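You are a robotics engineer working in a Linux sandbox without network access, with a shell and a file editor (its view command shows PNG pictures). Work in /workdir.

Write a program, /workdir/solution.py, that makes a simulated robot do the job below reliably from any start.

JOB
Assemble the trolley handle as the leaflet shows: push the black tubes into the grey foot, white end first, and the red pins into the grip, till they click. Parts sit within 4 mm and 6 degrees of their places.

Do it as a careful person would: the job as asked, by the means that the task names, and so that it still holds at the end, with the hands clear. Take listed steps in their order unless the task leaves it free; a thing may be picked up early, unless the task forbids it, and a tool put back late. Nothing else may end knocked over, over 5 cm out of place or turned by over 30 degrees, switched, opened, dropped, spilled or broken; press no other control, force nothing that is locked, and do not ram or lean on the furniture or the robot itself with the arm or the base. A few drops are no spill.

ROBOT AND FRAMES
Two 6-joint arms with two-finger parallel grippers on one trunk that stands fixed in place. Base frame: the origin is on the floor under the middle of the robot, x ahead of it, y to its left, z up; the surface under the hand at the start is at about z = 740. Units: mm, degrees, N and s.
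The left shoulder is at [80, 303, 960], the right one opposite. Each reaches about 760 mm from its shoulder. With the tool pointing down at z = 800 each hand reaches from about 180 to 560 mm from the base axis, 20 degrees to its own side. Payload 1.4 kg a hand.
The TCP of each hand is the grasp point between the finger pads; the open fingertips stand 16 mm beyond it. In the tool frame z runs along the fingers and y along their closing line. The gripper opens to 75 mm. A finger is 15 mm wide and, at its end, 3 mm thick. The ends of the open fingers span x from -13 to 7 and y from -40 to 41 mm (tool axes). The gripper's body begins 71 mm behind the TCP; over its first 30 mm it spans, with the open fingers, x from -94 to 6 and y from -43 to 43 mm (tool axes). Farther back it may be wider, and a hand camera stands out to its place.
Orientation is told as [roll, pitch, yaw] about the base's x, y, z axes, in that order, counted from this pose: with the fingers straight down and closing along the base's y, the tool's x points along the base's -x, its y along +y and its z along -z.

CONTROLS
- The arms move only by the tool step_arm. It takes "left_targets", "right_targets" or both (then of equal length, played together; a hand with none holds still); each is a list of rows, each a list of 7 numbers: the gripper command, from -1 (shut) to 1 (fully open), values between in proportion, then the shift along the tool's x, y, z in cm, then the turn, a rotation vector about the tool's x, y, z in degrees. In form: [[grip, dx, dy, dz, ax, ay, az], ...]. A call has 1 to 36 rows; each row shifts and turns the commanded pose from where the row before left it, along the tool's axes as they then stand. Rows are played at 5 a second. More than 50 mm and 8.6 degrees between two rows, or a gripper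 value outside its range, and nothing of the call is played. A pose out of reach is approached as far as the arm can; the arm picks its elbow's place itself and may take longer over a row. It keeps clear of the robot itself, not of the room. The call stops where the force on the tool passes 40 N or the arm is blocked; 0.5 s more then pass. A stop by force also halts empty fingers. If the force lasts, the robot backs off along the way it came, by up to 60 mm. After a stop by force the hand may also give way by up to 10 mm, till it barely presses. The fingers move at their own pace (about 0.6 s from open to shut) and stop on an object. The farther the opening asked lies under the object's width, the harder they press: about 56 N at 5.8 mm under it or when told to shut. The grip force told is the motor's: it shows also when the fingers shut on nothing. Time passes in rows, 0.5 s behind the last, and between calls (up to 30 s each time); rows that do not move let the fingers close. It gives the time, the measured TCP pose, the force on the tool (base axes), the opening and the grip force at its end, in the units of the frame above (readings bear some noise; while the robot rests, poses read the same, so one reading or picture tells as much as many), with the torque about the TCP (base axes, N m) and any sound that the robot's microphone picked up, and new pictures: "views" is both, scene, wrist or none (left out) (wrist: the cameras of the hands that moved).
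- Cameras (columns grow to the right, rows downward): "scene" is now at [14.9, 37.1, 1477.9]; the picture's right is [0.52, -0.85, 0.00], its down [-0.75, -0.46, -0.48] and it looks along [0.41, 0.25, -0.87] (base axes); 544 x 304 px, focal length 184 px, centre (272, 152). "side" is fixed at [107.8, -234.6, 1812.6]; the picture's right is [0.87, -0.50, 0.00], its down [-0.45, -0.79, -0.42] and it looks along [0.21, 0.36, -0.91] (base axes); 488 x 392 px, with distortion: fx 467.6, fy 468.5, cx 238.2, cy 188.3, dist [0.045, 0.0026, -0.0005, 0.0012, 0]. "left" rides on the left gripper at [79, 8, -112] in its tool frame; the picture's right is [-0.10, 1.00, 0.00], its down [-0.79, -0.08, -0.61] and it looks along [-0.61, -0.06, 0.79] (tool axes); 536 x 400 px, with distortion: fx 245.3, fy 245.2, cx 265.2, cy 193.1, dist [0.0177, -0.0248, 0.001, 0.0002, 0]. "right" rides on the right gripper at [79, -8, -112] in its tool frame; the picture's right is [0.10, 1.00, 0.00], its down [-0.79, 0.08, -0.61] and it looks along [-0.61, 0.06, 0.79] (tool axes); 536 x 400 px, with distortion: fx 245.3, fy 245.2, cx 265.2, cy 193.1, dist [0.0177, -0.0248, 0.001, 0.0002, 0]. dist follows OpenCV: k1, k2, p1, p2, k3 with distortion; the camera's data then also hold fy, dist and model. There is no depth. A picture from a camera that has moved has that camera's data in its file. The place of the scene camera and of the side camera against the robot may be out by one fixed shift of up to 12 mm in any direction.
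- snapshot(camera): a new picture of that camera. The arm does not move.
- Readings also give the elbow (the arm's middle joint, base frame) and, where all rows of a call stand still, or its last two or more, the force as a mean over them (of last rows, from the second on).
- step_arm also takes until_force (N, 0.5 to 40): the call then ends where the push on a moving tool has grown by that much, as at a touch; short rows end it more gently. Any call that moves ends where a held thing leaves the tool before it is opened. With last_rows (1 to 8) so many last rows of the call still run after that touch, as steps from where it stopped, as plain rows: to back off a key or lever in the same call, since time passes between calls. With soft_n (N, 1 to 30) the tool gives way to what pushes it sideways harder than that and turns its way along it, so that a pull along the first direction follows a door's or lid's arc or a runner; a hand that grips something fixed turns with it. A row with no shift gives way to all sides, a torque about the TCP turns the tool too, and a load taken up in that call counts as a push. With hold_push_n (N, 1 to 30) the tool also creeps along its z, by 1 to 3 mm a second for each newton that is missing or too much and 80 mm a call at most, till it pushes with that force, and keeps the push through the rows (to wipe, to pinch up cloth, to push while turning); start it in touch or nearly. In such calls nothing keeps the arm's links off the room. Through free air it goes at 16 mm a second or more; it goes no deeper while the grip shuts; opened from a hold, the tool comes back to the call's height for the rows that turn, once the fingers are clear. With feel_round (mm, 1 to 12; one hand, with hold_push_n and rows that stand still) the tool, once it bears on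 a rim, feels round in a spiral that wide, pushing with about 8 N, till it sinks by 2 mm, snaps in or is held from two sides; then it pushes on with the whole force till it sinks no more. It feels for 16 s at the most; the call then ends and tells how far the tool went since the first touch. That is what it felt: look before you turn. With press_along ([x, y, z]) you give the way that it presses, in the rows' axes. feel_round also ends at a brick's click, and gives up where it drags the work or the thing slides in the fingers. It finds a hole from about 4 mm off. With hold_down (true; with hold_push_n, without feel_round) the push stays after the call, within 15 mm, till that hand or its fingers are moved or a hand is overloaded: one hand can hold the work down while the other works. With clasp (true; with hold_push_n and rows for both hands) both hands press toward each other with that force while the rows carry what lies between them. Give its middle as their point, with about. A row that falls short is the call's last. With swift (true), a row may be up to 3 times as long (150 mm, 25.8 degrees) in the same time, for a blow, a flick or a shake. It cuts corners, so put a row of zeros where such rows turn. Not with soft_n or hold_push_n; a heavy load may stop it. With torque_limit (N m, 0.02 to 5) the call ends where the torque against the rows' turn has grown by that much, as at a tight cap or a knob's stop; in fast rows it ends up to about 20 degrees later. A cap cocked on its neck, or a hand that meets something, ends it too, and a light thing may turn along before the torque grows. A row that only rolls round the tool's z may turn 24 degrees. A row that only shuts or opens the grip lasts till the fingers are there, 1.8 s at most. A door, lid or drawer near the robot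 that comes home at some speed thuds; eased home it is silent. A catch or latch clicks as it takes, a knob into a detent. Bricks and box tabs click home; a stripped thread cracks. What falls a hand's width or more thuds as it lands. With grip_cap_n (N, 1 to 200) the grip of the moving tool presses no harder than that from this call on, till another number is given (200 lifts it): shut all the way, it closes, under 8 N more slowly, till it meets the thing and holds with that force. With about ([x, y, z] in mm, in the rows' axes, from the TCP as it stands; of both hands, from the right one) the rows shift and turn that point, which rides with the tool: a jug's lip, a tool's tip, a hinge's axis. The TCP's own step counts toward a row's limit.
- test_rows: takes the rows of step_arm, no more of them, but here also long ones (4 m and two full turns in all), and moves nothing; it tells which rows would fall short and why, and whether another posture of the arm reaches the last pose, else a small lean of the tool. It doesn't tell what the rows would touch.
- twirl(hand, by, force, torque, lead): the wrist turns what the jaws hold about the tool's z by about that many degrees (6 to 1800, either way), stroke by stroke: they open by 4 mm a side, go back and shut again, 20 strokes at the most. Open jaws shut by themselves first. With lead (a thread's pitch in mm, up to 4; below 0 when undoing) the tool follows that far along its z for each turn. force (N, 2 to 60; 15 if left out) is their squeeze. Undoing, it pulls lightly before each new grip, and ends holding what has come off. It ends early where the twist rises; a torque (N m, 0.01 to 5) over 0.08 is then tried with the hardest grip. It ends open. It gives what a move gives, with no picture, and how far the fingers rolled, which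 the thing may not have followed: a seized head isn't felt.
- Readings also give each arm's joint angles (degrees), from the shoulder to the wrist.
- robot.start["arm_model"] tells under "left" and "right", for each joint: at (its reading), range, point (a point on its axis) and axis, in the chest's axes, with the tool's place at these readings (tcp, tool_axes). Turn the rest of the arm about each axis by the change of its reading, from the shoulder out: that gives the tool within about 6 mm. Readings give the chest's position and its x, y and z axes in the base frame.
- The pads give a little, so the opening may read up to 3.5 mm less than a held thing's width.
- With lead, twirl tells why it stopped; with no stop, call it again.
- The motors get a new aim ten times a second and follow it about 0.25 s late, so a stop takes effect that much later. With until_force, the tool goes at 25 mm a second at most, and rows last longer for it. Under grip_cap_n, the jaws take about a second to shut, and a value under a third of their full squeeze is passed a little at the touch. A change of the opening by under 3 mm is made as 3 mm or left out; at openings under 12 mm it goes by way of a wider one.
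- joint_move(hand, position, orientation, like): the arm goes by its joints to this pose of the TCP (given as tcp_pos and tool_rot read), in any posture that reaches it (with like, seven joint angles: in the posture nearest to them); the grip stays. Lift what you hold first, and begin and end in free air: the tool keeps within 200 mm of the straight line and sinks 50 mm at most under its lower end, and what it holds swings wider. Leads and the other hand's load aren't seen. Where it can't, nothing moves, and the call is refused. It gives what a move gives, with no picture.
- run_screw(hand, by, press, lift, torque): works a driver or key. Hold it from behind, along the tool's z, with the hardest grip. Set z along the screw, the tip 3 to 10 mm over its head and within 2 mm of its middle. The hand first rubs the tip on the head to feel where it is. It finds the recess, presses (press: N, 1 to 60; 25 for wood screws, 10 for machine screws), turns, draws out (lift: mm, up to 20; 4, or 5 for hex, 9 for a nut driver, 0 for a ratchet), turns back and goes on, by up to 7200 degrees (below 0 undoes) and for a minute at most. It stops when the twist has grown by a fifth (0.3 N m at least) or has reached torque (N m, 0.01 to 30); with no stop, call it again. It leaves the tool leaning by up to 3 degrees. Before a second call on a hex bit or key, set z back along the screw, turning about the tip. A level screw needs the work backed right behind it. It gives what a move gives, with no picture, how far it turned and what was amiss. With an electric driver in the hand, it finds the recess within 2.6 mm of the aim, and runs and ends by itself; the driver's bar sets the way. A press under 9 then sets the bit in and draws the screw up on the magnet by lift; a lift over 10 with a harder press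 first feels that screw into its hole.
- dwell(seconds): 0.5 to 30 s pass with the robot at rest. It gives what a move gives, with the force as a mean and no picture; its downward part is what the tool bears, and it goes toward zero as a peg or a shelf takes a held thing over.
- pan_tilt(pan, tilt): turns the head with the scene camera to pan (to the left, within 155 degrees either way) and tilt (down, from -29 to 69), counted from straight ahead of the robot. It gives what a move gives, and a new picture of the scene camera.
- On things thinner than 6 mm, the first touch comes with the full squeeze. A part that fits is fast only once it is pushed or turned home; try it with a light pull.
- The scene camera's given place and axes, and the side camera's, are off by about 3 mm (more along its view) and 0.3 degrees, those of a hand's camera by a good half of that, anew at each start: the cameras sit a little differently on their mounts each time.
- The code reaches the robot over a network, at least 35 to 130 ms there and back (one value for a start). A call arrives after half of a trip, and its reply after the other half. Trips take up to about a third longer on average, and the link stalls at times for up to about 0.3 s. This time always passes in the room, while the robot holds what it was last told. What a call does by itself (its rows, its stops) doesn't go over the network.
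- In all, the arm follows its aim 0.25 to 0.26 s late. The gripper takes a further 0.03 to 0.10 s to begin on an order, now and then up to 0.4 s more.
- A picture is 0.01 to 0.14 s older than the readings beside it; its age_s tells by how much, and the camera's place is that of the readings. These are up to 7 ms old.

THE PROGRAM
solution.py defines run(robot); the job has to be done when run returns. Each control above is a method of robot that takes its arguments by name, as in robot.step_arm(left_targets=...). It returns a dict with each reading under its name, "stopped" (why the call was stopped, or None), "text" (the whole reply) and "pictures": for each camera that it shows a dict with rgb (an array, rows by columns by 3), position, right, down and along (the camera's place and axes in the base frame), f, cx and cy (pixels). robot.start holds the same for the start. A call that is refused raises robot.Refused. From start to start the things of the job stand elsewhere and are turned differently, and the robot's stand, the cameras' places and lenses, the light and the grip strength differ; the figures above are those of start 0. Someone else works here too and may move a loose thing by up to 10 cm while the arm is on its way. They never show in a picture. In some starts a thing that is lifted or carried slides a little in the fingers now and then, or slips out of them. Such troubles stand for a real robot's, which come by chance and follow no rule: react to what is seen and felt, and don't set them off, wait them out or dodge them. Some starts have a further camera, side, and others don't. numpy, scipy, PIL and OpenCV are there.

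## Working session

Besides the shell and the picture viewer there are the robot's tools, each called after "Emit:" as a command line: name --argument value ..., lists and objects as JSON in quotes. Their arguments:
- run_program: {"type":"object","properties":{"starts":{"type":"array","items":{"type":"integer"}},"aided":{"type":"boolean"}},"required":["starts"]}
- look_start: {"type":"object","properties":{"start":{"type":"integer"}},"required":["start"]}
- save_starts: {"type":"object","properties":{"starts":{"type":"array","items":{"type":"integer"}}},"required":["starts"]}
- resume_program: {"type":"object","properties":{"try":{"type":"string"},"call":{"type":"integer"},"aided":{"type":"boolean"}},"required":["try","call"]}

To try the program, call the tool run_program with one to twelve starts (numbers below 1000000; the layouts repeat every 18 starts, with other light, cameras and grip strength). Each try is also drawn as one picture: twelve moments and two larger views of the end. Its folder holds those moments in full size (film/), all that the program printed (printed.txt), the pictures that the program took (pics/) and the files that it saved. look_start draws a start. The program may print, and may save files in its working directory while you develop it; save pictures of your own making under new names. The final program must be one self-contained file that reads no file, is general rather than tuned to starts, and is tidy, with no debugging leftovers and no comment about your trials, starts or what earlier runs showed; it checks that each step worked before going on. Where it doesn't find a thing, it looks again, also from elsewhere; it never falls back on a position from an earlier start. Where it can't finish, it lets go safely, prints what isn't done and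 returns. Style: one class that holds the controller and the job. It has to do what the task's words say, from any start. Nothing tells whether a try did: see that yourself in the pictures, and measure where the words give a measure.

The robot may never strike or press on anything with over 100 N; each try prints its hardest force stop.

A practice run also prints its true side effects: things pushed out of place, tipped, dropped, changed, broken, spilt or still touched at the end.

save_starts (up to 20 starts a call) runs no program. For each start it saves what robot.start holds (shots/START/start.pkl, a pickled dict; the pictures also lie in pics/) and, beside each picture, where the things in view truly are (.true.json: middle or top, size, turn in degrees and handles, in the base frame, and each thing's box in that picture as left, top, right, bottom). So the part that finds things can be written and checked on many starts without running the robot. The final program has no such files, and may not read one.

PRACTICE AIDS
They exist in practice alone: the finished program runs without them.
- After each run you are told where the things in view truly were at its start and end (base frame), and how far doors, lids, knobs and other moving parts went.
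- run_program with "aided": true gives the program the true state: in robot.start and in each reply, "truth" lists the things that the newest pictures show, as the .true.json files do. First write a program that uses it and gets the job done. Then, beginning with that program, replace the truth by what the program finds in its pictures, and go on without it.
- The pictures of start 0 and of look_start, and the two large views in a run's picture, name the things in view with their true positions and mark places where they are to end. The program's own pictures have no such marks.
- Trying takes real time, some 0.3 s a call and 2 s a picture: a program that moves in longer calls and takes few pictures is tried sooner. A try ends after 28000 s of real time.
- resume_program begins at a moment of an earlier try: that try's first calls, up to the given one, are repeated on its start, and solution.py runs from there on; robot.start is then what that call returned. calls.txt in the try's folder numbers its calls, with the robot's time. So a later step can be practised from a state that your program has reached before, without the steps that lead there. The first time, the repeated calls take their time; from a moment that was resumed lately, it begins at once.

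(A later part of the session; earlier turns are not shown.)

```bash
cd /workdir && cat src/g_plan.py
```

```text
    # ---- finding things

    def overview(self, names):
        """Look over the whole table with the head, the free hands out of the way."""
        for hand in HANDS:
            if not self.load_of(hand):
                self.park(hand)
        self.take(self.robot.pan_tilt(pan=0, tilt=58))
        self.read_scene(names)

    def peek(self, hand, point, yaw=0.0, distance=230.0, first=()):
        """Bring a hand's camera over a point and study the picture."""
        world, sight = self.surroundings(hand), self.pose(hand + ' eye', hand)[:3, 3] + distance * np.array([-0.36, 0, 0.93])
        for swing, tilt in sorted(((a, b) for a in range(-135, 136, 15) for b in (0, -20, 20, 40, 55)), key=lambda v: abs(v[0] - yaw) + 2 * abs(v[1])):
            T = pointing(*point, swing, tilt) @ shift(*-sight)
            if T[2, 3] > TABLE + 75 and self.spare(hand, T) > 8 and self.room(hand, T, self.frames[hand].width, world) > 20:
                self.travel(hand, T)
                view = self.look(hand, first)
                if any(self.frames[name].seen == view.clock for name in self.known()):
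                    self.note_mat(view)
                return view
        return None

    def nearer_hand(self, point):
        free = [hand for hand in HANDS if not self.load_of(hand)]
        hand = max(free, key=lambda hand: SIDE[hand] * (point[1] - 100))
        if OTHER[hand] in free:
            self.park(OTHER[hand])
        if self.frames[hand].width > 5:
            self.set_jaws(hand, 0)
        return hand

    def doubtful(self, names=THINGS):
        return [name for name in names if self.frames[name].seen <= self.frames[name].missed and self.loose(name)]

    def survey(self):
        """Find all things, and learn both arms' errors from several views of them."""
        self.overview(THINGS)
        for number, name in enumerate(sorted(self.known(), key=lambda name: (self.pose(name)[1, 3] < 100, THINGS.index(name)))):
            point = self.pose(name)[:3, 3]
            hand = self.nearer_hand(point)
            self.peek(hand, point, (0, 50, -50, -85)[number % 4] * SIDE[hand], 300 if kind_of(name) != 'pin' and number % 4 == 0 else 230)
        self.search(self.doubtful())

    def search(self, names):
        """Seek lost things: where they were, from the head, and then all over the table."""
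        spots = [self.pose(name)[:3, 3] for name in names if self.frames[name].T is not None]
        spots += [None] + [np.array([x, y, TABLE]) for x in (230, 410, 590) for y in (450, 270, 90, -90, -270, -450)]
        while spots and self.doubtful(names):
            spot = spots.pop(0)
            if spot is None:
                lost = self.doubtful(names)
                for name in lost:
                    self.put(name, None, None, np.zeros(6))
                self.overview(lost)
                spots = [self.pose(name)[:3, 3] for name in lost if self.frames[name].T is not None] + spots
                continue
            view = self.peek(self.nearer_hand(spot), spot, distance=280)
            for name in self.doubtful(names) if view else []:
                if self.refind(view, name):
                    body = self.frames[name].shape.bulk
                    self.fixtures = [solid for solid in self.fixtures if distance_to(body, apply(inv(self.pose(name)), [solid.mean(0)]))[0] > 35]
        lost = [name for name in self.doubtful(names) if name in PARTS]
        if lost:
            raise Trouble('cannot find ' + ', '.join(lost))

    # ---- taking and laying down

    def holds(self, name, places=None, tilts=(0, 15, -15, 30, -30, 40), sides=(0, 180), leans=(0,)):
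        """Ways to hold a part. G is the TCP in its frame once gripped; a leaning hand comes to `at` from `over`."""
        shape, found = self.frames[name].shape, []
        for (x, y, yaw, width), tilt, side in product(places or PLACES[kind_of(name)], tilts, sides):
            reach = shape.rest * (0.93 if shape.colour == 'red' else 2 / 3) - 5.5 * abs(np.sin(np.radians(tilt)))
            G = pointing(x, y, 0, yaw + side, tilt) @ shift(0, 0, reach / np.cos(np.radians(tilt)) - 15.5)
            if distance_to(shape.bulk, self.fingers(G, width + 2)).min() > 0:
                for lean in leans:
                    askew = shift(0, 0, abs(lean) / 6) @ turn('y', lean)
                    found.append(NS(G=G, at=askew @ G, over=askew @ shift(0, 0, HOVER) @ G, width=width, across=int(yaw == 0),
                                    cost=np.hypot(x, y) / 25 + abs(tilt) / 10 + (tilt < 0) + abs(lean)))
        return found

    def rate(self, hand, hold, T, world):
        """What speaks against holding a part that lies at T in this way, and how far the jaws may open there."""
        poses = T @ np.array([hold.at, (hold.at + hold.over) / 2, hold.over])
        spare = self.spare(hand, poses).min()
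        for gap in (11, 7, 4) if spare > 2 else ():
            room = min(self.room(hand, P, hold.width + 2 * gap, world) for P in poses)
            if room > (6 if gap > 4 else 1.5):
                return (11 - gap) + max(8 - room, 0) + max(15 - spare, 0) / 2, hold.width + 2 * gap
        return np.inf, 0

    def clear_of_body(self, hand, hold, T):
        over, ready = T @ hold.over, ready_pose(hand, TABLE + 120)
        outside = shift(max(330 - over[0, 3], 0)) @ over
        return over[0, 3] > 340 or self.allowed(hand, glide(hand, self.pose(hand), ready, 90) + glide(hand, ready, outside, 90) + [over, T @ hold.at])

    def ranked(self, hand, holds, T, world):
        """The holds that will do for a part at T, the best first."""
        queue, holds = [], sorted(holds, key=lambda hold: -hold.cost)
        while queue or holds:
            if holds and (not queue or holds[-1].cost < queue[0].total):
                hold = holds.pop()
                cost, opening = self.rate(hand, hold, T, world)
                if opening:
                    insort(queue, NS(**{**vars(hold), 'total': hold.cost + cost, 'opening': opening}), key=lambda hold: hold.total)
            else:
                yield queue.pop(0)

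    def best_hold(self, hand, holds, T, world):
        return next((hold for hold in islice(self.ranked(hand, holds, T, world), 12) if self.clear_of_body(hand, hold, T)), None)

    def grasp(self, hand, name, holds):
        """Close a hand on a part in the best of some ways, looking before each step."""
        thing = self.frames[name]
        for _ in range(4):
            before = self.pose(name)
            hold = self.best_hold(hand, holds, before, self.surroundings(hand, [name]))
            if hold is None:
                raise Trouble('no way to take the %s' % name)
            self.grip[hand] = 1.0
            self.travel(hand, before @ hold.over)
            if self.look(hand, self.members(name)).clock > thing.seen:
                raise Trouble('the %s is not where it was' % name)
            if np.abs(to_twist(inv(before) @ self.pose(name))).max() < 10 and self.rate(hand, hold, self.pose(name), self.surroundings(hand, [name]))[1]:
                break
        self.grip[hand] = hold.opening / 37.5 - 1
        T = self.pose(name) @ (hold.at + (hold.over - hold.at) * (2 * thing.shape.rest + 4) / HOVER)
        self.move(hand, T)
        self.settle(hand, T, tolerance=2)
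        before = self.pose(name)
        if self.look(hand, self.members(name)).clock > thing.seen or np.abs(to_twist(inv(before) @ self.pose(name))).max() > 8:
            raise Trouble('the %s has moved' % name)
        T = self.pose(name) @ hold.at
        self.move(hand, T, 6)
        self.settle(hand, T, tolerance=1.6)
        self.frames[hand].hold = hold
        self.set_jaws(hand, 0)
        if not -4.5 < self.frames[hand].width - hold.width < 4:
            thing.missed = self.reply['clock']
            raise Trouble('the jaws did not close on the %s' % name)
        thing.T = thing.T @ hold.at @ inv(hold.G)
        self.attach(name, hand)
        sigma = np.full(6, FREE)
        sigma[[hold.across, 4 - hold.across, 5]] = 0.3, 0.5, 0.3
        self.loosen(name, np.where(sigma < FREE, [2, 2, 0, 1, 1, 1.5], [0.5, 0.5, 0.5, 0.3, 0.3, 0.3]))
        self.constrain(name, hand, inv(hold.G), sigma)

    def lift(self, hand, name):
        arm = self.frames[hand]
        arm.burden = self.pose(name, hand)[:3, 3]
        self.move(hand, self.pose(hand) @ inv(arm.hold.at) @ (0.15 * arm.hold.at + 0.85 * arm.hold.over), 12)
        self.check_hold(hand, name)

    def check_hold(self, hand, name):
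        """See that a carried part is still between the fingers, and where."""
        if not self.gripped(hand):
            raise Trouble('the %s slipped out' % name)
        across = self.frames[hand].hold.across
        self.loosen(name, [0.1, 3, 1.5, 2, 0.2, 0.1] if across == 0 else [3, 0.1, 1.5, 0.2, 2, 0.1])
        if self.look(hand, [name]).clock > self.frames[name].seen:
            raise Trouble('the %s has shifted in the fingers' % name)

    def gripped(self, hand):
        return self.frames[hand].width > self.frames[hand].hold.width - 4.5

    def tool_for(self, hand, name, T):
        """Where the tool has to be for the part that it holds to be at T."""
        return T @ inv(self.pose(name, hand))

    def release(self, hand):
        """Open a hand a little, leave what it held to the table, and go up."""
        arm = self.frames[hand]
        arm.burden = None
        self.follow({hand: [self.pose(hand)] * 3})
        if self.grip[hand] == -1 and arm.width > 3:
            self.set_jaws(hand, max(arm.width + 8, min(arm.hold.opening, arm.hold.width + 14)))
        for name in self.load_of(hand):
            if self.root(name) == name and self.frames[name].line is not None:
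                self.leave_in_line(name)
            elif self.root(name) == name:
                self.attach(name, None)
                self.loosen(name, [1, 1, 3, 1.5, 1.5, 0.6])
                self.rest_on_table(name)
        self.move(hand, shift(0, 0, HOVER) @ self.pose(hand))

    def leave_in_line(self, name):
        """An entered part rides with the foot, and only its depth is open."""
        self.attach(name, 'foot')
        self.loosen(name, [1.5, 0.5, 1.5, 1, 1, 1])
        self.constrain(name, 'foot', shift(self.frames[name].line, self.pose(name, 'foot')[1, 3], 0), [0.3, FREE, 0.3, 0.2, 0.3, 0.15])

    def rest_on_table(self, name):
        """A thing lies flat; the foot tips forward onto its tubes' ends while neither a hand nor the bezel holds them up."""
        T, kinds = self.pose(name), [kind_of(member) for member in self.members(name)]
        sag = 1.15 * (kinds[-1] == 'outer' and name == 'foot' and not self.holder(name))
        T = flat(T[0, 3], T[1, 3], TABLE + self.frames[name].shape.rest + sag / 3, yaw_of(T)) @ turn('x', sag)
        self.constrain(name, None, T, [FREE, FREE, 0.15, 0.15, 0.2, FREE])

    def shift_part(self, hand, name, hold, T):
        """Carry a part to a place on the table."""
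        if not self.load_of(OTHER[hand]):
            self.park(OTHER[hand])
        self.grasp(hand, name, [hold])
        self.lift(hand, name)
        self.lay_down(hand, name, T)

    def lay_down(self, hand, name, T):
        self.travel(hand, self.tool_for(hand, name, shift(0, 0, HOVER - 10) @ T))
        self.check_hold(hand, name)
        self.move(hand, self.tool_for(hand, name, shift(0, 0, 6) @ T))
        self.settle(hand, self.tool_for(hand, name, shift(0, 0, 6) @ T), tolerance=2)
        self.move(hand, self.tool_for(hand, name, shift(0, 0, -2) @ T), 3)
        self.release(hand)
        self.look(hand, [name])

    def let_go(self, hand):
        """Empty a hand without harm, whatever it was doing, and raise it."""
        arm = self.frames[hand]
        name = next((self.root(name) for name in self.load_of(hand)), None)
        if name and not self.gripped(hand):
            T = self.pose(name)
            self.attach(name, None)
            self.lay(name, T, 8, 6)
            self.frames[name].missed, arm.burden = self.reply['clock'], None
        elif name and arm.burden is not None:
            T = self.pose(name)
            spots = self.spots(name, flat(T[0, 3], T[1, 3], 0, yaw_of(T)), ())
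            for spot in spots[self.spare(hand, spots @ arm.hold.G) > 5][:1]:
                return self.lay_down(hand, name, spot)
        if self.pose(hand)[2, 3] < TABLE + 70:
            self.release(hand)

    # ---- making room

    def open_ground(self, but, keep_out=()):
        """For each cell of the table, how far it is from the table's edge and from anything on it."""
        free = self.table.copy()
        for solid in [*self.fixtures, *keep_out]:
            cv2.fillConvexPoly(free, cv2.convexHull(np.stack(cell_of(solid)[::-1], -1).astype(np.int32)), 0)
        for name in self.known():
            if name not in but:
                footprint(self.frames[name].shape, self.pose(name), free, value=0)
        return cv2.distanceTransform(free, cv2.DIST_L2, 5) * CELL

    def spots(self, name, near, keep_out):
        """Free places for a part on the table, by how little they differ from a wanted pose."""
        shape, ground = self.frames[name].shape, self.open_ground([name], keep_out)
        steps = np.array([(x, y) for x in range(-450, 451, 25) for y in range(-750, 751, 25)])
        middles, poses, costs = apply(near, np.c_[steps, np.zeros(len(steps))])[:, :2], [], []
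        for swing in (0, 15, -15, 30, -30, 50, -50, 70, -70, 90, -90, 120, -120, 150, -150, 180):
            T = flat(0, 0, TABLE + shape.rest, yaw_of(near) + swing)
            room = ground[cell_of(middles[:, None] + apply(T, shape.skin[shape.skin[:, 2] > 0])[:, :2])].min(1)
            for k in np.flatnonzero((room > 16) & (middles[:, 0] > 235)):
                poses.append(shift(*middles[k]) @ T)
                costs.append(np.hypot(*steps[k]) / 50 + abs(swing) / 12 + max(36 - room[k], 0) / 4)
        return np.array(poses).reshape(-1, 4, 4)[np.argsort(costs)]

    def relocate(self, name, spots, next_holds=()):
        """Move a part to the first of some spots that a free hand can serve and, if asked, the right hand can take it from."""
        world, now = self.surroundings(None, [name]), self.pose(name)
        holds = self.holds(name, leans=(0, 8, -8, 16, -16, 22, -22) if kind_of(name) in ('outer', 'inner') and now[0, 3] < 270 else (0,))
        if next_holds and len(spots):
            spots = spots[self.spare('right', spots[:, None] @ np.array([hold.over for hold in next_holds])).max(1) > 8]
        picks = []
        for hand in HANDS if len(spots) else ():
            within = [hold for hold in holds if not self.load_of(hand) and self.spare(hand, spots[:1500] @ hold.G).max() > 5]
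            tried = (hold for hold in islice(self.ranked(hand, within, now, world), 150) if self.clear_of_body(hand, hold, now))
            picks += [(hold.total, hand, hold, self.spare(hand, spots @ hold.G) > 5) for hold in islice(tried, 24)]
        picks.sort(key=lambda pick: pick[0])
        options = sorted((total + 2 * np.log(1 + k), k, i) for i, (total, _, _, reached) in enumerate(picks) for k in np.flatnonzero(reached)[:60])
        for _, k, i in options[:400]:
            hand, hold = picks[i][1:3]
            upright = NS(**{**vars(hold), 'at': hold.G, 'over': shift(0, 0, HOVER) @ hold.G})
            if self.rate(hand, upright, spots[k], world)[0] < 8 and self.clear_of_body(hand, upright, spots[k]):
                if not next_holds or self.best_hold('right', next_holds, spots[k], world):
                    self.shift_part(hand, name, hold, spots[k])
                    return True
        return False
```

```bash
cd /workdir && cat src/h_job.py src/i_run.py tmp/main.py dev/harness.py dev/common.py dev/mock.py mk.sh nt.sh dev/sub.py
```

```text
    # ---- where to build

    def lane(self, kind, x, site):
        """The ground that a part covers on its way to its seat, with room for the fingers."""
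        (y, depth), (_, half, back, front) = SEATS[kind], np.abs(np.array(self.shapes[kind].boxes)).max(0)
        return apply(site, block((x - half - 22, x + half + 22), (y - depth - back - 45, y + front), (-13, 13)))

    def zone(self, site):
        return [apply(site, block((-110, 110), (-530, 60), (-13, 13)))]

    def joining_holds(self, name, deep=False):
        """How the right hand holds a part to put it on: tubes from behind, with the camera looking along them."""
        kind = kind_of(name)
        if kind in ('bezel', 'grip'):
            return self.holds(name, PLACES[kind][:3], (0, 15, -15), (0,))
        if kind == 'pin':
            return self.holds(name, None, (48,), (0,)) + self.holds(name, None, (-35,), (180,))
        ys = (-90, -70, -45) if kind == 'outer' else (-120,) if deep else (15, -15, 45, -45)
        holds = self.holds(name, [(0, y, 90, PLACES[kind][0][3]) for y in ys], (38, 30, 20, 10), (0,))
        for number, hold in enumerate(holds):
            hold.cost = 2 * (number // 4) + number % 4
        return holds

    def choose_site(self):
        """The place for the foot from which both hands reach all that is to come, with little to clear away."""
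        sites = np.array([flat(x, y, TABLE + 13, yaw) for x in range(300, 561, 15) for y in range(150, 391, 15) for yaw in range(-45, 46, 5)])
        spare = np.min([self.spare('left', sites @ pointing(x, 3, 7)) for x in (-30, 30)], 0)
        for name, xs in (('outer 1', (-SOCKET, SOCKET)), ('inner 1', (-SOCKET, SOCKET)), ('bezel', (0,)), ('grip', (0,))):
            y, depth = SEATS[kind_of(name)]
            for x, (gap, deep) in product(xs, ((0, True), (depth + 25, False))):
                G = shift(x, y - gap, 30) @ np.array([hold.G for hold in self.joining_holds(name, deep)[:3]])
                spare = np.minimum(spare, self.spare('right', sites[:, None] @ G).max(1))
        points = np.array([(x, y, 0, 1) for x in range(-95, 96, 19) for y in range(-515, 46, 14)]).T
        cells = cell_of(np.swapaxes(sites @ points, 1, 2))
        room = self.open_ground(PARTS)[cells].min(1)
        cost = np.maximum(25 - spare, 0) / 4 + np.maximum(35 - room, 0) / 8 + np.maximum(370 - sites[:, 0, 3], 0) / 25 + 100 * ((spare < 5) | (room < 10))
        for name in PARTS[1:]:
            cost += grown(footprint(self.frames[name].shape, self.pose(name), np.zeros_like(self.table)), 6)[cells].max(1)
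        if cost.min() >= 100:
            raise Trouble('no room to build the handle')
        self.site = sites[cost.argmin()]

    def make_room(self, area, but):
        """Move the loose parts that lie in an area out of the whole working zone."""
        body = faces_of([area])
        for name in PARTS[1:]:
            if self.loose(name) and name not in but and distance_to(body, apply(self.pose(name), self.frames[name].shape.skin)).min() < 0:
                T = self.pose(name)
                near = flat(T[0, 3], T[1, 3], 0, yaw_of(self.site) if kind_of(name) != 'pin' else -45)
                spots = self.spots(name, near, self.zone(self.site))
                soon = self.joining_holds(name) if kind_of(name) in ('inner', 'grip', 'pin') else ()
                if not (soon and self.relocate(name, spots, soon) or self.relocate(name, spots)):
                    raise Trouble('cannot move the %s out of the way' % name)

    def place_foot(self):
        self.make_room(apply(self.site, block((-110, 110), (-45, 60), (-13, 13))), [])
        if not self.relocate('foot', self.site[None]):
            raise Trouble('cannot bring the foot to its place')

    def fetch(self, name, holds, staging):
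        """Get a part into the right hand, by way of a place on the table where it cannot be taken as it lies."""
        for _ in range(3):
            if self.best_hold('right', holds, self.pose(name), self.surroundings(None, [name])):
                self.park('left')
                self.grasp('right', name, holds)
                self.lift('right', name)
                return
            spots = self.spots(name, staging, ())
            if not (self.relocate(name, spots, holds) or self.relocate(name, spots)):
                break
        raise Trouble('cannot get the %s into the right hand' % name)

    # ---- pushing parts together

    def seat(self, name, x, gap=0.0):
        return self.pose('foot') @ shift(x, SEATS[kind_of(name)][0] - gap, 0)

    def nose(self, name):
        """The point, in a part's frame, that enters first."""
        return np.array([0, np.array(self.frames[name].shape.boxes)[:, 3].max(), 0])

    def offset(self, name, x):
        """Where a part's nose is against its seat: across, along (negative: still to go) and up."""
        return apply(inv(self.seat(name, x)) @ self.pose(name), self.nose(name)) - self.nose(name)

    def steady(self, x):
        """Take hold of the foot with the left hand, near the line of the push, and press it to the table."""
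        if self.holder('foot') != 'left':
            self.grasp('left', 'foot', self.holds('foot', [(x * share, 2.85, 0, 34.3) for share in (0.46,)], (0, 12, -12), (0,)))
            anchor = self.frames['left'].anchor = self.pose('left')
            self.follow({'left': [anchor] * 7}, {'left': np.outer([0.2, 0.4, 0.6, 0.8, 1, 1, 1], (0, 0, -HOLD_DOWN, 0, 0, 0))})
            self.loosen('foot', [0.3, 0.3, 1, 0.6, 0.6, 0.2])
            self.rest_on_table('foot')

    def watch(self, name):
        """Look at the work with both hands' cameras."""
        self.step({hand: [[self.grip[hand]] + [0.0] * 6] for hand in HANDS}, views='wrist')
        self.loosen('foot', [0.2, 0.2, 0.2, 0.1, 0.1, 0.1])
        self.loosen(name, [0.1, 0.2, 0.2, 0.2, 0.1, 0.1])
        self.rest_on_table('foot')
        for hand in HANDS:
            self.study(hand, self.members('foot') + [name])

    def aim(self, name, x, gap, aside):
        """Bring the part in the right hand in line with its seat, but for a small offset across and up."""
        for _ in range(4):
            self.watch(name)
            goal = self.seat(name, x, gap) @ shift(aside[0], 0, aside[1])
            corners = self.nose(name) + block((-SOCKET, SOCKET) if x == 0 else [0], [0], [0])
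            if np.linalg.norm((apply(inv(goal) @ self.pose(name), corners) - corners) * (1, 0.3, 1), axis=1).max() < 1:
                break
            T = self.tool_for('right', name, goal)
            self.move('right', T, 4)
            self.settle('right', T, apply(self.pose(name, 'right'), self.nose(name)), 1.0)

    def shove(self, name, x, gap, force, aside=(0, 0)):
        """Lead the part along its line to a gap from its seat, while both hands press against each other and ease off again."""
        line, anchor, start = self.seat(name, x) @ shift(aside[0], 0, aside[1]), self.frames['left'].anchor, -self.offset(name, x)[1]
        point, way = apply(line, self.nose(name)), line[:3, 1] * (1, 1, 0)
        rise = np.linspace(0, 1, int(np.clip(abs(start - gap) / 3, 8, 24)) + 1)[1:]
        forces = force * np.r_[rise, 1, 1, 1, np.linspace(1, 0, 2 + int(abs(force) / 4))[1:]]
        poses = [self.tool_for('right', name, line @ shift(0, -np.interp(k + 1, (0, len(rise)), (start, gap)), 0)) for k in range(len(forces))]
        self.follow({'right': poses, 'left': [anchor] * len(poses)},
                    {'right': [wrench(T, point, force * way) for T, force in zip(poses, forces)],
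                     'left': [wrench(anchor, point, -0.6 * force * way) - (0, 0, HOLD_DOWN + 0.4 * abs(force), 0, 0, 0) for force in forces]})

    def engage(self, name, x):
        """Find the mouth with the part's nose and enter it."""
        depth, high = SEATS[kind_of(name)][1], 1.0 if x == 0 else 0.4
        for across, up in ((0, 0), (0, 0), (0, 1.5), (1.7, 0), (-1.7, 0), (0, -1.5), (1.7, 2), (-1.7, 2)):
            self.aim(name, x, depth + 6, (across, up + high))
            self.shove(name, x, depth - 12, 1, (across, up + high))
            self.watch(name)
            if -self.offset(name, x)[1] < depth - 6:
                self.frames[name].line, self.frames['right'].burden = x, None
                return
            self.shove(name, x, depth + 6, 0)
        raise Trouble('the %s does not find its way in' % name)

    def slide(self, name, x, goal):
        """Push an entered part on to within a gap of its seat, no harder than it takes."""
        force = 2
        while force < 20:
            gap = -self.offset(name, x)[1]
            if gap < goal + 3.5:
                return
            step = min(gap - goal, 45)
            self.shove(name, x, gap - step, force)
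            if self.offset(name, x)[1] + gap < step / 2:
                force += 3
        raise Trouble('the %s sticks' % name)

    def push_home(self, name, x):
        """Press harder each time, till a black tube snaps in or another part goes no farther."""
        clicks, latches = self.clicks, kind_of(name) == 'outer'
        for force in (20, 25, 29, 33, 36) if latches else (8, 13, 18, 24):
            self.shove(name, x, 0, force)
            self.loosen(name, [0.2, 1, 0.5, 0.5, 0.2, 0.2])
            self.watch(name)
            if self.clicks > clicks if latches else self.offset(name, x)[1] > -1.5:
                return
        raise Trouble('the %s does not go home' % name)

    def join(self, name, x):
        """Put a tube, the bezel or the grip in its place."""
        thing, (y, depth) = self.frames[name], SEATS[kind_of(name)]
        if thing.line is None:
            way = self.pose('foot') @ np.array([shift(x, y - depth - 20, HOVER), shift(x, y - depth + 30, 0)])
            self.make_room(self.lane(kind_of(name), x, self.pose('foot')), [name])
            self.fetch(name, [hold for hold in self.joining_holds(name) if self.spare('right', way @ hold.G).min() > 5], self.seat(name, x, depth + 30))
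            self.travel('right', self.tool_for('right', name, shift(0, 0, 45) @ self.seat(name, x, depth + 15)))
            self.check_hold('right', name)
            self.steady(x)
            self.move('right', self.tool_for('right', name, shift(0, 0, 5) @ self.seat(name, x, depth + 15)))
            self.engage(name, x)
            if kind_of(name) == 'inner':
                self.slide(name, x, self.frames['right'].hold.G[1, 3] + y - SEATS['bezel'][0] + 60)
                self.release('right')
        if self.holder(name) != 'right':
            self.steady(x)
            self.grasp('right', name, self.joining_holds(name, True))
        self.slide(name, x, 0)
        self.push_home(name, x)
        self.release('right')
        self.release('left')

    def attempt(self, step, *args):
        """Do a step; after trouble, free the hands, find what has moved, and try again."""
        for tries_left in range(5, -1, -1):
            try:
                if self.troubled:
                    self.recover()
                return step(*args)
            except Trouble as why:
                print('Trouble: %s' % why)
                self.troubled = True
                if not tries_left:
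                    raise

    def recover(self):
        for hand in reversed(HANDS):
            self.let_go(hand)
        self.search(self.doubtful(PARTS))
        self.troubled = False
traced(Assembler, ['survey', 'search', 'grasp', 'release', 'shift_part', 'overview', 'fetch', 'recover', 'join', 'engage', 'slide', 'push_home'])
class Dbg:
    def shove(a, name, x, gap, force, *r):
        _shove(a, name, x, gap, force, *r); status(a, name, x, f'shove {gap:.0f} {force}')
    def watch(a, name):
        _watch(a, name); truth_rel(a, name, 0)
_shove, _watch = Assembler.shove, Assembler.watch
Assembler.shove, Assembler.watch = Dbg.shove, Dbg.watch
def body(a):
    a.attempt(a.survey); checkpoint(a, 'survey')
    a.choose_site(); note('site', a.site[:3, 3], yaw_of(a.site))
    a.attempt(a.place_foot); checkpoint(a, 'foot')
    for kind, xs in (('outer', (-SOCKET, SOCKET)), ('bezel', (0,)), ('inner', (-SOCKET, SOCKET)), ('grip', (0,))):
        for x in xs:
            name = min((n for n in PARTS if kind_of(n) == kind and a.loose(n)), key=lambda n: np.linalg.norm((a.pose(n) - a.seat(n, x, SEATS[kind][1]))[:2, 3]))
            a.attempt(a.join, name, x); checkpoint(a, name.replace(' ', ''))
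    a.peek('right', a.pose('grip')[:3, 3])
    for n in PARTS[1:7]: truth_rel(a, n, 0)
def run(robot): drive(robot, body)


# ================= practice harness (not part of the final program)
import pickle, time, traceback, os, sys
np.set_printoptions(precision=1, suppress=True, linewidth=220)
KIND = {'handle foot': 'foot', 'guide bezel': 'bezel', 'hand grip': 'grip', 'outer tube': 'outer', 'inner tube': 'inner', 'lock pin': 'pin', 'pin block': 'block'}
class Spy:
    Refused = Exception
    def __init__(s, robot, n=0):
        s.robot, s.n, s.start, s.log = robot, n, robot.start, []
        s.Refused = getattr(robot, 'Refused', Exception)
        s.keep('start', {}, robot.start)
    def keep(s, name, kw, r):
        s.log.append((s.n, name, kw, {**r, 'pictures': {k: {a: b for a, b in p.items() if a != 'rgb'} for k, p in r.get('pictures', {}).items()}}))
    def __getattr__(s, name):
        def call(**kw):
            r = getattr(s.robot, name)(**kw); s.n += 1; s.keep(name, kw, r); return r
        return call
LOG = []
def note(*a):
    LOG.append(' '.join(str(x) for x in a))
def state_of(a):
    st = {k: v for k, v in vars(a).items() if k not in ('robot', 'views', 'shapes', 'frames', 'reply', 'finger_skin', 'arm_skin')}
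    st['frames'] = {k: {x: y for x, y in vars(f).items() if x != 'shape'} for k, f in a.frames.items()}
    return st
def restore(a, st):
    st = pickle.loads(pickle.dumps(st))
    for k, f in st.pop('frames').items(): vars(a.frames[k]).update(f)
    vars(a).update(st)
def checkpoint(a, tag):
    pickle.dump((a.robot.n, state_of(a)), open(f'ck_{tag}.pkl', 'wb')); note('CK', tag, 'call', a.robot.n, 't', a.reply['clock'])
def truth_of(a, name):
    T = a.pose(name); c = [t for t in a.reply.get('truth', []) if KIND.get(t['name']) == kind_of(name)]
    return min(c, key=lambda t: np.linalg.norm(np.array(t['centre']) - T[:3, 3])) if c else None
def tell(a, *names):
    out = ''
    for n in names:
        t = truth_of(a, n); T = a.pose(n)
        out += f" | {n} est {T[:3, 3]} y{yaw_of(T):.1f}" + (f" true {t['centre']} y{t['yaw']} t{t.get('tilt')} z{t['foot_top_z']}" if t else '')
    return out
def traced(cls, names):
    for n in names:
        def wrapit(f, n):
            def g(self, *args, **kw):
                note(f'[{self.robot.n} {self.reply["clock"]:.0f}s]', n, *[x for x in args if isinstance(x, (str, int, float))])
                return f(self, *args, **kw)
            return g
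        if hasattr(cls, n): setattr(cls, n, wrapit(getattr(cls, n), n))
def drive(robot, body, ck=None):
    n, st = pickle.load(open(ck, 'rb')) if ck else (0, None)
    spy = Spy(robot, n); t0 = time.process_time()
    if ck:
        first = dict(robot.start, pictures={})
        a = Assembler(NS(start=first)); a.robot = spy; restore(a, st); a.take(first)
    else:
        a = Assembler(spy)
    try:
        body(a)
    except Exception:
        tb = traceback.extract_tb(sys.exc_info()[2]); print('EXC', repr(sys.exc_info()[1]), ' > '.join(f'{f.name}:{f.lineno}' for f in tb if f.name != 'g'))
    note('cpu', round(time.process_time() - t0))
    checkpoint(a, 'end')
    pickle.dump(spy.log, open('log.pkl', 'wb')); open('notes.txt', 'w').write('\n'.join(LOG) + '\n')
def status(a, name, x, tag=''):
    r = a.reply; rel = to_twist(inv(a.seat(name, x)) @ a.pose(name)); extra = [l for l in r['text'].split('\n') if 'click' in l or 'sound' in l or 'heard' in l]
    note(tag, f'[{a.robot.n}]', 'off', a.offset(name, x), 'rot', rel[3:], 'FR', r['right_ft_force'], 'FL', r['left_ft_force'], 'w', r['left_gripper_width'], r['right_gripper_width'], *extra)
def truth_rel(a, name, x):
    f, t = truth_of(a, 'foot'), truth_of(a, name)
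    if f and t:
        d = apply(inv(flat(*f['centre'], f['yaw'])), t['centre']); s = a.spread(name, 'foot')
        note('     true', d, 'yaw', t['yaw'], f['yaw'], 'z', t['foot_top_z'], f['foot_top_z'], 'est', a.pose(name, 'foot')[:3, 3], 'sd', np.sqrt(np.diag(s)).round(2).tolist())
_print = print
def print(*a):
    note('PRINT', *a); _print(*a)
import pickle,glob,time,sys,os
os.environ['OMP_NUM_THREADS']='1'
SRC=''.join(open(f).read() for f in sorted(glob.glob('/workdir/src/*.py')))+open('/workdir/dev/harness.py').read()
open('/workdir/tmp/SRC.py','w').write(SRC)
exec(compile(SRC,'/workdir/tmp/SRC.py','exec'))
def truth_parts(truth):
    out=[]
    for t in truth:
        k=KIND.get(t['name'])
        if k:
            T=flat(t['centre'][0],t['centre'][1],t['centre'][2],t['yaw']+dict(grip=90,block=90,pin=90).get(k,0))
            if k=='grip': T=T@shift(0,1.5,0)
            out.append((k,T))
    return out
def survey_log(s): return pickle.load(open(glob.glob(f'/workdir/runs/00[89]_start{s}/log.pkl')[0],'rb'))
def all_truth(L):
    d={}
    for l in L:
        for t in l.get('truth',[]): d[(t['name'],round(t['centre'][0]/8),round(t['centre'][1]/8))]=t
    return truth_parts(d.values())
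def compare(a,tr,show=True):
    pairs=[]
    for n in a.known():
        T=a.pose(n); c=[TT for k,TT in tr if k==kind_of(n)]
        if c: pairs.append((n,T,min(c,key=lambda TT:np.linalg.norm(TT[:2,3]-T[:2,3]))))
    good=[p for p in pairs if a.frames[p[0]].seen>=0] or pairs
    A=np.array([p[1][:2,3] for p in good]);B=np.array([p[2][:2,3] for p in good]); ca,cb=A.mean(0),B.mean(0)
    z=((B-cb)@[1,1j]*np.conj((A-ca)@[1,1j])).sum(); G=flat(*cb,0,np.degrees(np.angle(z)))@shift(*-ca,0)
    o=f'gauge {(cb-ca).round(0)} {np.degrees(np.angle(z)):.1f} |'
    for n,T,TT in pairs:
        e=to_twist(inv(TT)@G@T); yw=wrap(yaw_of(G@T)-yaw_of(TT),180 if kind_of(n) in('inner','block') else 360)
        o+=f" {n[:2]}{'' if a.frames[n].seen>=0 else '?'}{'!' if a.frames[n].missed>a.frames[n].seen else ''} {np.linalg.norm(e[:2]):.1f}/{yw:.0f}"
    return o+' missing '+str([n for n in THINGS if n not in a.known()])*(len(a.known())<10)
def overlay(a,view,scale=2,gamma=0.7,names=None):
    im=cv2.resize((255*(view.rgb[...,::-1]/255)**gamma).astype(np.uint8),None,fx=scale,fy=scale,interpolation=cv2.INTER_CUBIC)
    for n in names or a.known():
        e=visible_edges(view,a.frames[n].shape,inv(a.camera(view))@a.pose(n),a.in_the_way(view,[n]))
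        if e is None: continue
        ok=a.frames[n].seen==view.clock
        for u,b in zip(e.pixel,e.border): cv2.circle(im,tuple((((u+0.5)*scale-0.5)*8).astype(int)),5,((0,255,255) if b else (0,160,0)) if ok else (0,0,255),-1,cv2.LINE_AA,3)
    return im[::-1,::-1] if view.hand else im
def load(run,tag='end',cls=None):
    d=glob.glob(f'/workdir/runs/{run}*')[0] if not run.startswith('/') else run
    n,st=pickle.load(open(f'{d}/ck_{tag}.pkl','rb')); L=pickle.load(open(f'{d}/log.pkl','rb'))
    r=[l[3] for l in L if l[0]<=n and 'clock' in l[3]][-1]; r=dict(r,pictures={})
    a=(cls or Assembler)(NS(start=r)); restore(a,st); a.reply=r; a.log=L
    return a
exec(open('/workdir/dev/common.py').read())
class Mock(Assembler):
    """kinematic stand-in: commands are reached at once, everything is seen."""
    def boot(s):
        s.robot=NS(n=0); s.tests=0
        for h in HANDS:
            if not hasattr(s.frames[h],'burden'): s.frames[h].burden=None
        return s
    def follow(s,ways,pushes=None):
        s.robot.n+=1
        for h,p in ways.items():
            arm=s.frames[h]; sp=s.spare(h,np.array(p)).min()
            if sp<-3: note('!! spare',h,sp.round(1))
            arm.q=arm.aim=s.joints_for(h,p[-1],np.zeros(6))[0]; arm.load=own_weight(h,joint_frames(h,arm.q)); arm.errors[12:]=0; s.pose_arm(h); s.command[h]=forward(h,arm.q)
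            arm.width=(s.grip[h]+1)*37.5 if s.grip[h]>-1 else arm.width
    def settle(s,*a,**k): pass
    def set_jaws(s,h,w):
        s.grip[h]=w/37.5-1; s.frames[h].width=w if w>0 else getattr(s,'next_width',0)
    def best_hold(s,*a):
        h=super().best_hold(*a)
        if h: s.next_width=h.width
        return h
    def look(s,h,first=()):
        s.robot.n+=1; s.reply['clock']+=1
        for n in s.known(): s.frames[n].seen=s.reply['clock']
        return NS(clock=s.reply['clock'])
    def allowed(s,h,poses):
        s.tests+=1; plate=faces_of([BASE_PLATE])
        for T in poses:
            F=joint_frames(h,s.true_joints(h,T))
            if distance_to(plate,apply(F[3],s.arm_skin[1][1])).min()<27 or distance_to(plate,apply(F[6],s.arm_skin[5][1])).min()<20 or s.spare(h,T)<-5: return False
        return True
#!/bin/sh
cd /workdir && cat src/*.py dev/harness.py ${1:-tmp/main.py} > solution.py && python3 -m py_compile solution.py && rm -rf __pycache__
#!/bin/sh
d=$(ls -d /workdir/runs/${1:-[0-9]}* | tail -1); echo $d; grep -v '^ *\(~\|\^\)' $d/notes.txt | tail -${2:-60} | cut -c1-${3:-260}
def sub(f,a,b,n=1):
    f=f if '/' in f else [g for g in __import__('glob').glob('/workdir/src/*.py') if g.split('/')[-1].startswith(f)][0]
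    s=open(f).read(); assert s.count(a)>=1,(f,a); assert n==0 or s.count(a)==n,(f,a,s.count(a)); open(f,'w').write(s.replace(a,b))
```

```bash
cd /workdir && ls runs | tail -12 && ./nt.sh 023_start2 90 && ./nt.sh 023_start5 70
```

```text
020_start1
020_start2
020_start4
021_start0
021_start2
021_start3
021_start5
022_start2
023_start2
023_start3
023_start4
023_start5
/workdir/runs/023_start2
[0 0s] survey
[0 0s] overview
[39 72s] search
CK survey call 39 t 72.5
site [465. 225. 753.] 5.0
[39 72s] shift_part left outer 2
[41 76s] grasp left outer 2
PRINT Trouble: the outer 2 has moved
[46 86s] recover
[46 86s] release left
[48 90s] search
[55 101s] shift_part left outer 2
[55 101s] grasp left outer 2
[70 131s] release left
[74 136s] shift_part left foot
[74 136s] grasp left foot
[89 160s] release left
CK foot call 93 t 165.6
[93 166s] join outer 1 -65.0
[93 166s] fetch outer 1
[96 170s] grasp right outer 1
[110 190s] grasp left foot
[121 207s] engage outer 1 -65.0
     true [ -63.6 -149.9    6. ] yaw 5.0 4.0 z [749.0, 768.0] [740.0, 766.0] est [ -64.6 -149.8    5.5] sd [0.5, 0.34, 0.44, 0.18, 0.28, 0.18]
     true [ -64.1 -141.9   -1. ] yaw 5.0 4.0 z [743.0, 762.0] [740.0, 766.0] est [ -65.4 -142.    -0.5] sd [0.41, 0.3, 0.41, 0.18, 0.26, 0.16]
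shove 18 1 [128] off [  0.8 -16.1  -0.5] rot [-0.1 -0.5 -0.1] FR [-1.3, -0.5, 0.2] FL [-2.2, 0.6, 18.1] w 35.3 25.3
     true [ -63.7 -121.9    0. ] yaw 5.0 4.0 z [744.0, 762.0] [740.0, 766.0] est [ -64.4 -121.7   -0.4] sd [0.35, 0.4, 0.37, 0.19, 0.25, 0.15]
[129 218s] slide outer 1 -65.0 0
shove 0 2 [130] off [ 0.1 -2.6 -2.5] rot [-0.3  0.3 -0.3] FR [-1.0, -2.1, 1.8] FL [-2.2, 0.0, 18.0] w 35.3 25.3
[130 222s] push_home outer 1 -65.0
shove 0 20 [131] off [ 1.2 -3.  -1.1] rot [-0.2 -0.1 -0.1] FR [-2.2, -2.4, 1.3] FL [-1.3, 0.1, 17.4] w 35.3 25.3 heard: snap
     true [ -65.5 -106.7    0. ] yaw 5.0 5.0 z [744.0, 762.0] [740.0, 766.0] est [ -64.8 -109.1   -0.8] sd [0.34, 0.88, 0.4, 0.25, 0.29, 0.16]
[132 227s] release right
[135 232s] release left
CK outer1 call 138 t 236.9
[138 237s] join outer 2 65.0
[138 237s] shift_part right inner 1
[140 241s] grasp right inner 1
[154 262s] release right
[158 268s] fetch outer 2
[158 268s] shift_part left outer 2
[160 274s] grasp left outer 2
[178 303s] release left
[184 314s] grasp right outer 2
[197 334s] grasp left foot
PRINT Trouble: no way to take the foot
[197 334s] recover
[202 341s] release right
[206 346s] search
[206 346s] join outer 2 65.0
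[206 346s] fetch outer 2
[206 346s] grasp right outer 2
[219 361s] grasp left foot
PRINT Trouble: no way to take the foot
[219 361s] recover
[224 367s] release right
[228 373s] search
[228 373s] join outer 2 65.0
[228 373s] fetch outer 2
[228 373s] grasp right outer 2
[243 390s] grasp left foot
PRINT Trouble: no way to take the foot
[243 390s] recover
[248 396s] release right
[252 402s] search
[252 402s] join outer 2 65.0
[252 402s] fetch outer 2
[252 402s] grasp right outer 2
[264 415s] grasp left foot
PRINT Trouble: no way to take the foot
[264 415s] recover
[269 422s] release right
[273 427s] search
[273 427s] join outer 2 65.0
[273 427s] fetch outer 2
[273 427s] grasp right outer 2
[285 441s] grasp left foot
PRINT Trouble: no way to take the foot
[285 441s] recover
[294 451s] release right
[298 457s] search
[298 457s] join outer 2 65.0
[298 457s] fetch outer 2
[298 457s] grasp right outer 2
[310 471s] grasp left foot
PRINT Trouble: no way to take the foot
PRINT EXC Trouble('no way to take the foot') drive:1674 > body:1706 > attempt:1605 > join:1585 > steady:1501 > grasp:1252
cpu 44
CK end call 310 t 470.6
/workdir/runs/023_start5
[120 150s] grasp right inner 1
[136 176s] release right
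[140 181s] fetch outer 1
[141 181s] grasp right outer 1
[158 205s] grasp left foot
[167 220s] engage outer 1 -65.0
     true [ -65.2 -149.3    6. ] yaw -5.0 -5.0 z [750.0, 769.0] [740.0, 766.0] est [ -63.8 -149.6    6.2] sd [0.52, 0.34, 0.43, 0.19, 0.26, 0.19]
     true [ -65.9 -141.3   -1. ] yaw -6.0 -5.0 z [743.0, 762.0] [740.0, 766.0] est [ -64.8 -141.5   -0.8] sd [0.58, 0.4, 0.43, 0.23, 0.25, 0.22]
     true [ -65.9 -141.3    0. ] yaw -5.0 -5.0 z [744.0, 763.0] [740.0, 766.0] est [ -64.8 -141.4    0.2] sd [0.43, 0.31, 0.43, 0.25, 0.24, 0.18]
shove 18 1 [180] off [  3.5 -30.3 -10.2] rot [-2.   0.7 -1.2] FR [-0.6, -5.0, 0.8] FL [-1.4, 0.6, 17.9] w 35.3 25.5
     true [ -63.5 -135.     1. ] yaw -6.0 -5.0 z [742.0, 765.0] [740.0, 766.0] est [ -61.2 -135.7   -5.4] sd [0.47, 0.43, 0.49, 0.32, 0.26, 0.21]
shove 36 0 [182] off [  1.1 -35.3  -1.5] rot [-0.5 -0.1 -0.2] FR [0.2, 1.7, -2.1] FL [-1.3, -1.3, 16.9] w 35.3 25.5
     true [ -69.2 -138.6    5. ] yaw -5.0 -5.0 z [743.0, 773.0] [740.0, 766.0] est [ -65.9 -140.7   -0.8] sd [0.6, 0.55, 0.55, 0.38, 0.29, 0.25]
     true [ -67.2 -138.4    7. ] yaw -5.0 -5.0 z [745.0, 776.0] [740.0, 766.0] est [ -64.3 -140.4    1.9] sd [0.52, 0.54, 0.57, 0.43, 0.3, 0.26]
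     true [ -66.  -140.3    5. ] yaw -5.0 -5.0 z [743.0, 774.0] [740.0, 766.0] est [ -64.4 -141.4   -0.1] sd [0.61, 0.62, 0.61, 0.47, 0.32, 0.29]
     true [ -66.1 -139.3    6. ] yaw -5.0 -5.0 z [744.0, 774.0] [740.0, 766.0] est [ -64.5 -140.9    0.6] sd [0.53, 0.61, 0.64, 0.51, 0.33, 0.29]
shove 18 1 [197] off [  1.3 -30.1 -11. ] rot [-2.3  1.  -0.3] FR [-0.7, -5.2, 1.8] FL [-1.8, -0.3, 15.9] w 35.3 25.5
     true [ -66.5 -134.3    2. ] yaw -6.0 -5.0 z [740.0, 770.0] [740.0, 766.0] est [ -63.2 -135.6   -6.4] sd [0.61, 0.7, 0.68, 0.55, 0.35, 0.33]
shove 36 0 [199] off [  1.5 -34.5  -3.2] rot [-0.3  0.1 -0.2] FR [1.5, 2.5, -1.6] FL [-2.1, -0.2, 15.3] w 35.3 25.5
     true [ -70.3 -137.6    6. ] yaw -5.0 -5.0 z [740.0, 777.0] [740.0, 766.0] est [ -65.7 -139.8   -2.7] sd [0.72, 0.77, 0.71, 0.59, 0.36, 0.36]
     true [ -69.1 -139.6   11. ] yaw -5.0 -5.0 z [744.0, 783.0] [740.0, 766.0] est [ -65.1 -141.4    2.4] sd [0.77, 0.82, 0.74, 0.62, 0.38, 0.38]
shove 18 1 [205] off [ -2.9 -14.9   5. ] rot [ 0.2 -0.1  0.2] FR [-1.0, -2.6, 0.8] FL [-1.3, 1.2, 17.5] w 35.3 25.5
     true [ -68.9 -119.5   13. ] yaw -5.0 -5.0 z [746.0, 786.0] [740.0, 766.0] est [ -65.8 -120.9    4.5] sd [0.77, 0.87, 0.76, 0.65, 0.39, 0.41]
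[206 275s] slide outer 1 -65.0 0
shove 0 2 [207] off [-0.   1.4  5.8] rot [ 0.7 -0.3 -0. ] FR [0.5, 1.0, 0.7] FL [-0.4, -0.1, 16.4] w 35.3 25.5
[207 278s] push_home outer 1 -65.0
shove 0 20 [208] off [-4.2 16.8 25.4] rot [ 3.1 -1.2 -0.3] FR [0.4, 1.7, 1.9] FL [-1.9, -1.7, 13.6] w 35.3 25.5
     true [-73.5 -87.   19. ] yaw -4.0 -3.0 z [758.0, 786.0] [740.0, 766.0] est [-71.8 -87.2  18.8] sd [0.63, 0.61, 0.37, 0.18, 0.28, 0.28]
shove 0 25 [210] off [-1.4 13.1 26.4] rot [ 3.7 -1.4  1. ] FR [0.6, 0.9, 1.8] FL [-0.4, -2.1, 12.1] w 35.3 25.6
     true [-66.3 -91.6  18. ] yaw -3.0 -3.0 z [756.0, 786.0] [740.0, 766.0] est [-65.3 -91.9  17.9] sd [0.69, 0.64, 0.36, 0.18, 0.27, 0.3]
shove 0 29 [212] off [-2.4 14.1 26.5] rot [ 4.  -1.4  2. ] FR [2.1, 2.8, 0.8] FL [-3.0, -2.3, 12.6] w 35.3 25.6
     true [-65.1 -95.5  16. ] yaw -3.0 -3.0 z [751.0, 787.0] [740.0, 766.0] est [-63.1 -95.4  15.3] sd [0.39, 0.34, 0.36, 0.18, 0.29, 0.19]
shove 0 33 [214] off [-0.6 23.2 40.3] rot [ 5.5 -2.1  1.2] FR [0.5, 2.2, 1.8] FL [-0.7, -2.9, 12.8] w 35.3 25.8
     true [-64.7 -83.5  22. ] yaw -3.0 -3.0 z [763.0, 786.0] [740.0, 766.0] est [-63.3 -84.2  22. ] sd [0.44, 0.41, 0.35, 0.19, 0.27, 0.21]
shove 0 36 [216] off [ 1.9 21.4 42.5] rot [ 5.7 -2.1  1.1] FR [-0.4, 1.0, 1.9] FL [0.0, -2.6, 12.3] w 35.3 25.6
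     true [-61.8 -82.3  22. ] yaw -3.0 -3.0 z [765.0, 785.0] [740.0, 766.0] est [-60.9 -83.5  31.1] sd [0.61, 1.15, 0.67, 0.57, 0.36, 0.33]
PRINT Trouble: the outer 1 does not go home
[217 308s] recover
[217 308s] release right
[220 313s] release left
[223 318s] search
[223 318s] join outer 1 -65.0
[223 318s] grasp left foot
PRINT Trouble: the foot has moved
[228 323s] recover
[228 323s] release left
[230 327s] search
[230 327s] join outer 1 -65.0
[230 327s] grasp left foot
PRINT Trouble: the foot is not where it was
[233 329s] recover
[233 329s] search
[233 329s] join outer 1 -65.0
[233 329s] grasp left foot
PRINT Trouble: the foot has moved
[238 334s] recover
[238 334s] release left
[240 338s] search
[240 338s] join outer 1 -65.0
[240 338s] grasp left foot
PRINT Trouble: the foot has moved
[245 344s] recover
[245 344s] release left
[247 348s] search
[247 348s] join outer 1 -65.0
[247 348s] grasp left foot
PRINT Trouble: the foot has moved
PRINT EXC Trouble('the foot has moved') drive:1674 > body:1706 > attempt:1605 > join:1592 > steady:1501 > grasp:1265
cpu 42
CK end call 252 t 352.6
```

```bash
cd /workdir && ./nt.sh 023_start3 60 && ./nt.sh 023_start4 60; ls runs/023_start2 runs/023_start2/film; ls runs/023_start2/pics | tail -5; ls start0 start0/pics
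```

```text
/workdir/runs/023_start3
     true [ -63.5 -123.3    0. ] yaw -6.0 -6.0 z [744.0, 763.0] [740.0, 766.0] est [ -65.1 -121.8    1.1] sd [0.34, 0.41, 0.37, 0.2, 0.22, 0.15]
[102 163s] slide outer 1 -65.0 0
shove 0 2 [103] off [ 0.7 -3.3 -5.3] rot [-0.8 -0.4  0. ] FR [0.5, 0.3, 0.3] FL [-2.1, 0.1, 15.7] w 35.5 25.4
[103 166s] push_home outer 1 -65.0
shove 0 20 [104] off [ 2.1 -3.3 -3.7] rot [-0.7 -0.2 -0.4] FR [-1.2, -1.9, 2.7] FL [0.6, 0.0, 15.4] w 35.5 25.4 heard: snap
     true [ -64.9 -107.1   -1. ] yaw -5.0 -5.0 z [742.0, 762.0] [740.0, 766.0] est [ -64.8 -108.7   -0.8] sd [0.33, 0.83, 0.39, 0.23, 0.27, 0.16]
[105 171s] release right
[108 176s] release left
CK outer1 call 111 t 181.0
[111 181s] join outer 2 65.0
[113 181s] shift_part right inner 2
[115 185s] grasp right inner 2
[130 207s] release right
[134 213s] fetch outer 2
[135 213s] grasp right outer 2
[149 231s] grasp left foot
PRINT Trouble: no way to take the foot
[149 231s] recover
[158 241s] release right
[162 247s] search
[162 247s] join outer 2 65.0
[162 247s] fetch outer 2
[162 247s] grasp right outer 2
[175 262s] grasp left foot
PRINT Trouble: no way to take the foot
[175 262s] recover
[181 270s] release right
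[185 275s] search
[185 275s] join outer 2 65.0
[185 275s] fetch outer 2
[185 275s] grasp right outer 2
[197 289s] grasp left foot
PRINT Trouble: no way to take the foot
[197 289s] recover
[206 299s] release right
[210 305s] search
[210 305s] join outer 2 65.0
[210 305s] fetch outer 2
[210 305s] grasp right outer 2
[223 320s] grasp left foot
PRINT Trouble: no way to take the foot
[223 320s] recover
[229 327s] release right
[233 333s] search
[233 333s] join outer 2 65.0
[233 333s] fetch outer 2
[233 333s] grasp right outer 2
[249 351s] grasp left foot
PRINT Trouble: no way to take the foot
[249 351s] recover
[258 361s] release right
[262 367s] search
[262 367s] join outer 2 65.0
[262 367s] fetch outer 2
[262 367s] grasp right outer 2
[276 383s] grasp left foot
PRINT Trouble: no way to take the foot
PRINT EXC Trouble('no way to take the foot') drive:1674 > body:1706 > attempt:1605 > join:1585 > steady:1501 > grasp:1252
cpu 41
CK end call 276 t 382.8
/workdir/runs/023_start4
[211 304s] push_home outer 1 -65.0
shove 0 20 [212] off [-0.1 -1.6  0.5] rot [-0.2  0.8  0.2] FR [-1.6, -1.2, 0.6] FL [-1.6, -0.8, 14.0] w 35.2 25.3 heard: snap
     true [ -65.1 -107.2    0. ] yaw -1.0 -1.0 z [744.0, 763.0] [740.0, 766.0] est [ -63.9 -106.9   -0.1] sd [0.42, 0.83, 0.41, 0.23, 0.29, 0.2]
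[213 309s] release right
[216 315s] release left
CK outer1 call 219 t 319.6
[219 320s] join outer 2 65.0
[219 320s] shift_part right inner 1
[221 323s] grasp right inner 1
[237 348s] release right
[241 353s] fetch outer 2
[241 353s] shift_part left outer 2
[243 359s] grasp left outer 2
[261 387s] release left
[267 398s] grasp right outer 2
[283 421s] grasp left foot
PRINT Trouble: no way to take the foot
[283 421s] recover
[290 430s] release right
[294 436s] search
[294 436s] join outer 2 65.0
[294 436s] fetch outer 2
[294 436s] grasp right outer 2
[306 450s] grasp left foot
PRINT Trouble: no way to take the foot
[306 450s] recover
[312 459s] release right
[316 464s] search
[316 464s] join outer 2 65.0
[316 464s] fetch outer 2
[316 464s] grasp right outer 2
[328 479s] grasp left foot
PRINT Trouble: no way to take the foot
[328 479s] recover
[333 486s] release right
[337 492s] search
[337 492s] join outer 2 65.0
[337 492s] fetch outer 2
[337 492s] grasp right outer 2
[356 514s] grasp left foot
PRINT Trouble: no way to take the foot
[356 514s] recover
[362 522s] release right
[366 528s] search
[366 528s] join outer 2 65.0
[366 528s] fetch outer 2
[366 528s] grasp right outer 2
[379 544s] grasp left foot
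PRINT Trouble: no way to take the foot
[379 544s] recover
[384 550s] release right
[388 556s] search
[388 556s] join outer 2 65.0
[388 556s] fetch outer 2
[388 556s] grasp right outer 2
[402 573s] grasp left foot
PRINT Trouble: no way to take the foot
PRINT EXC Trouble('no way to take the foot') drive:1674 > body:1706 > attempt:1605 > join:1585 > steady:1501 > grasp:1252
cpu 52
CK end call 402 t 573.0
runs/023_start2:
calls.txt
ck_end.pkl
ck_foot.pkl
ck_outer1.pkl
ck_survey.pkl
film
film.png
log.pkl
notes.txt
pics
printed.txt
solution.py

runs/023_start2/film:
00_0s.png
01_21s.png
02_46s.png
03_67s.png
04_97s.png
05_121s.png
06_161s.png
07_201s.png
08_258s.png
09_323s.png
10_398s.png
11_471s.png
345_right.png
350_right.json
350_right.png
353_right.json
353_right.png
start0:
pics

start0/pics:
000_left.json
000_left.png
000_right.json
000_right.png
000_scene.json
000_scene.png
000_side.json
000_side.png
```

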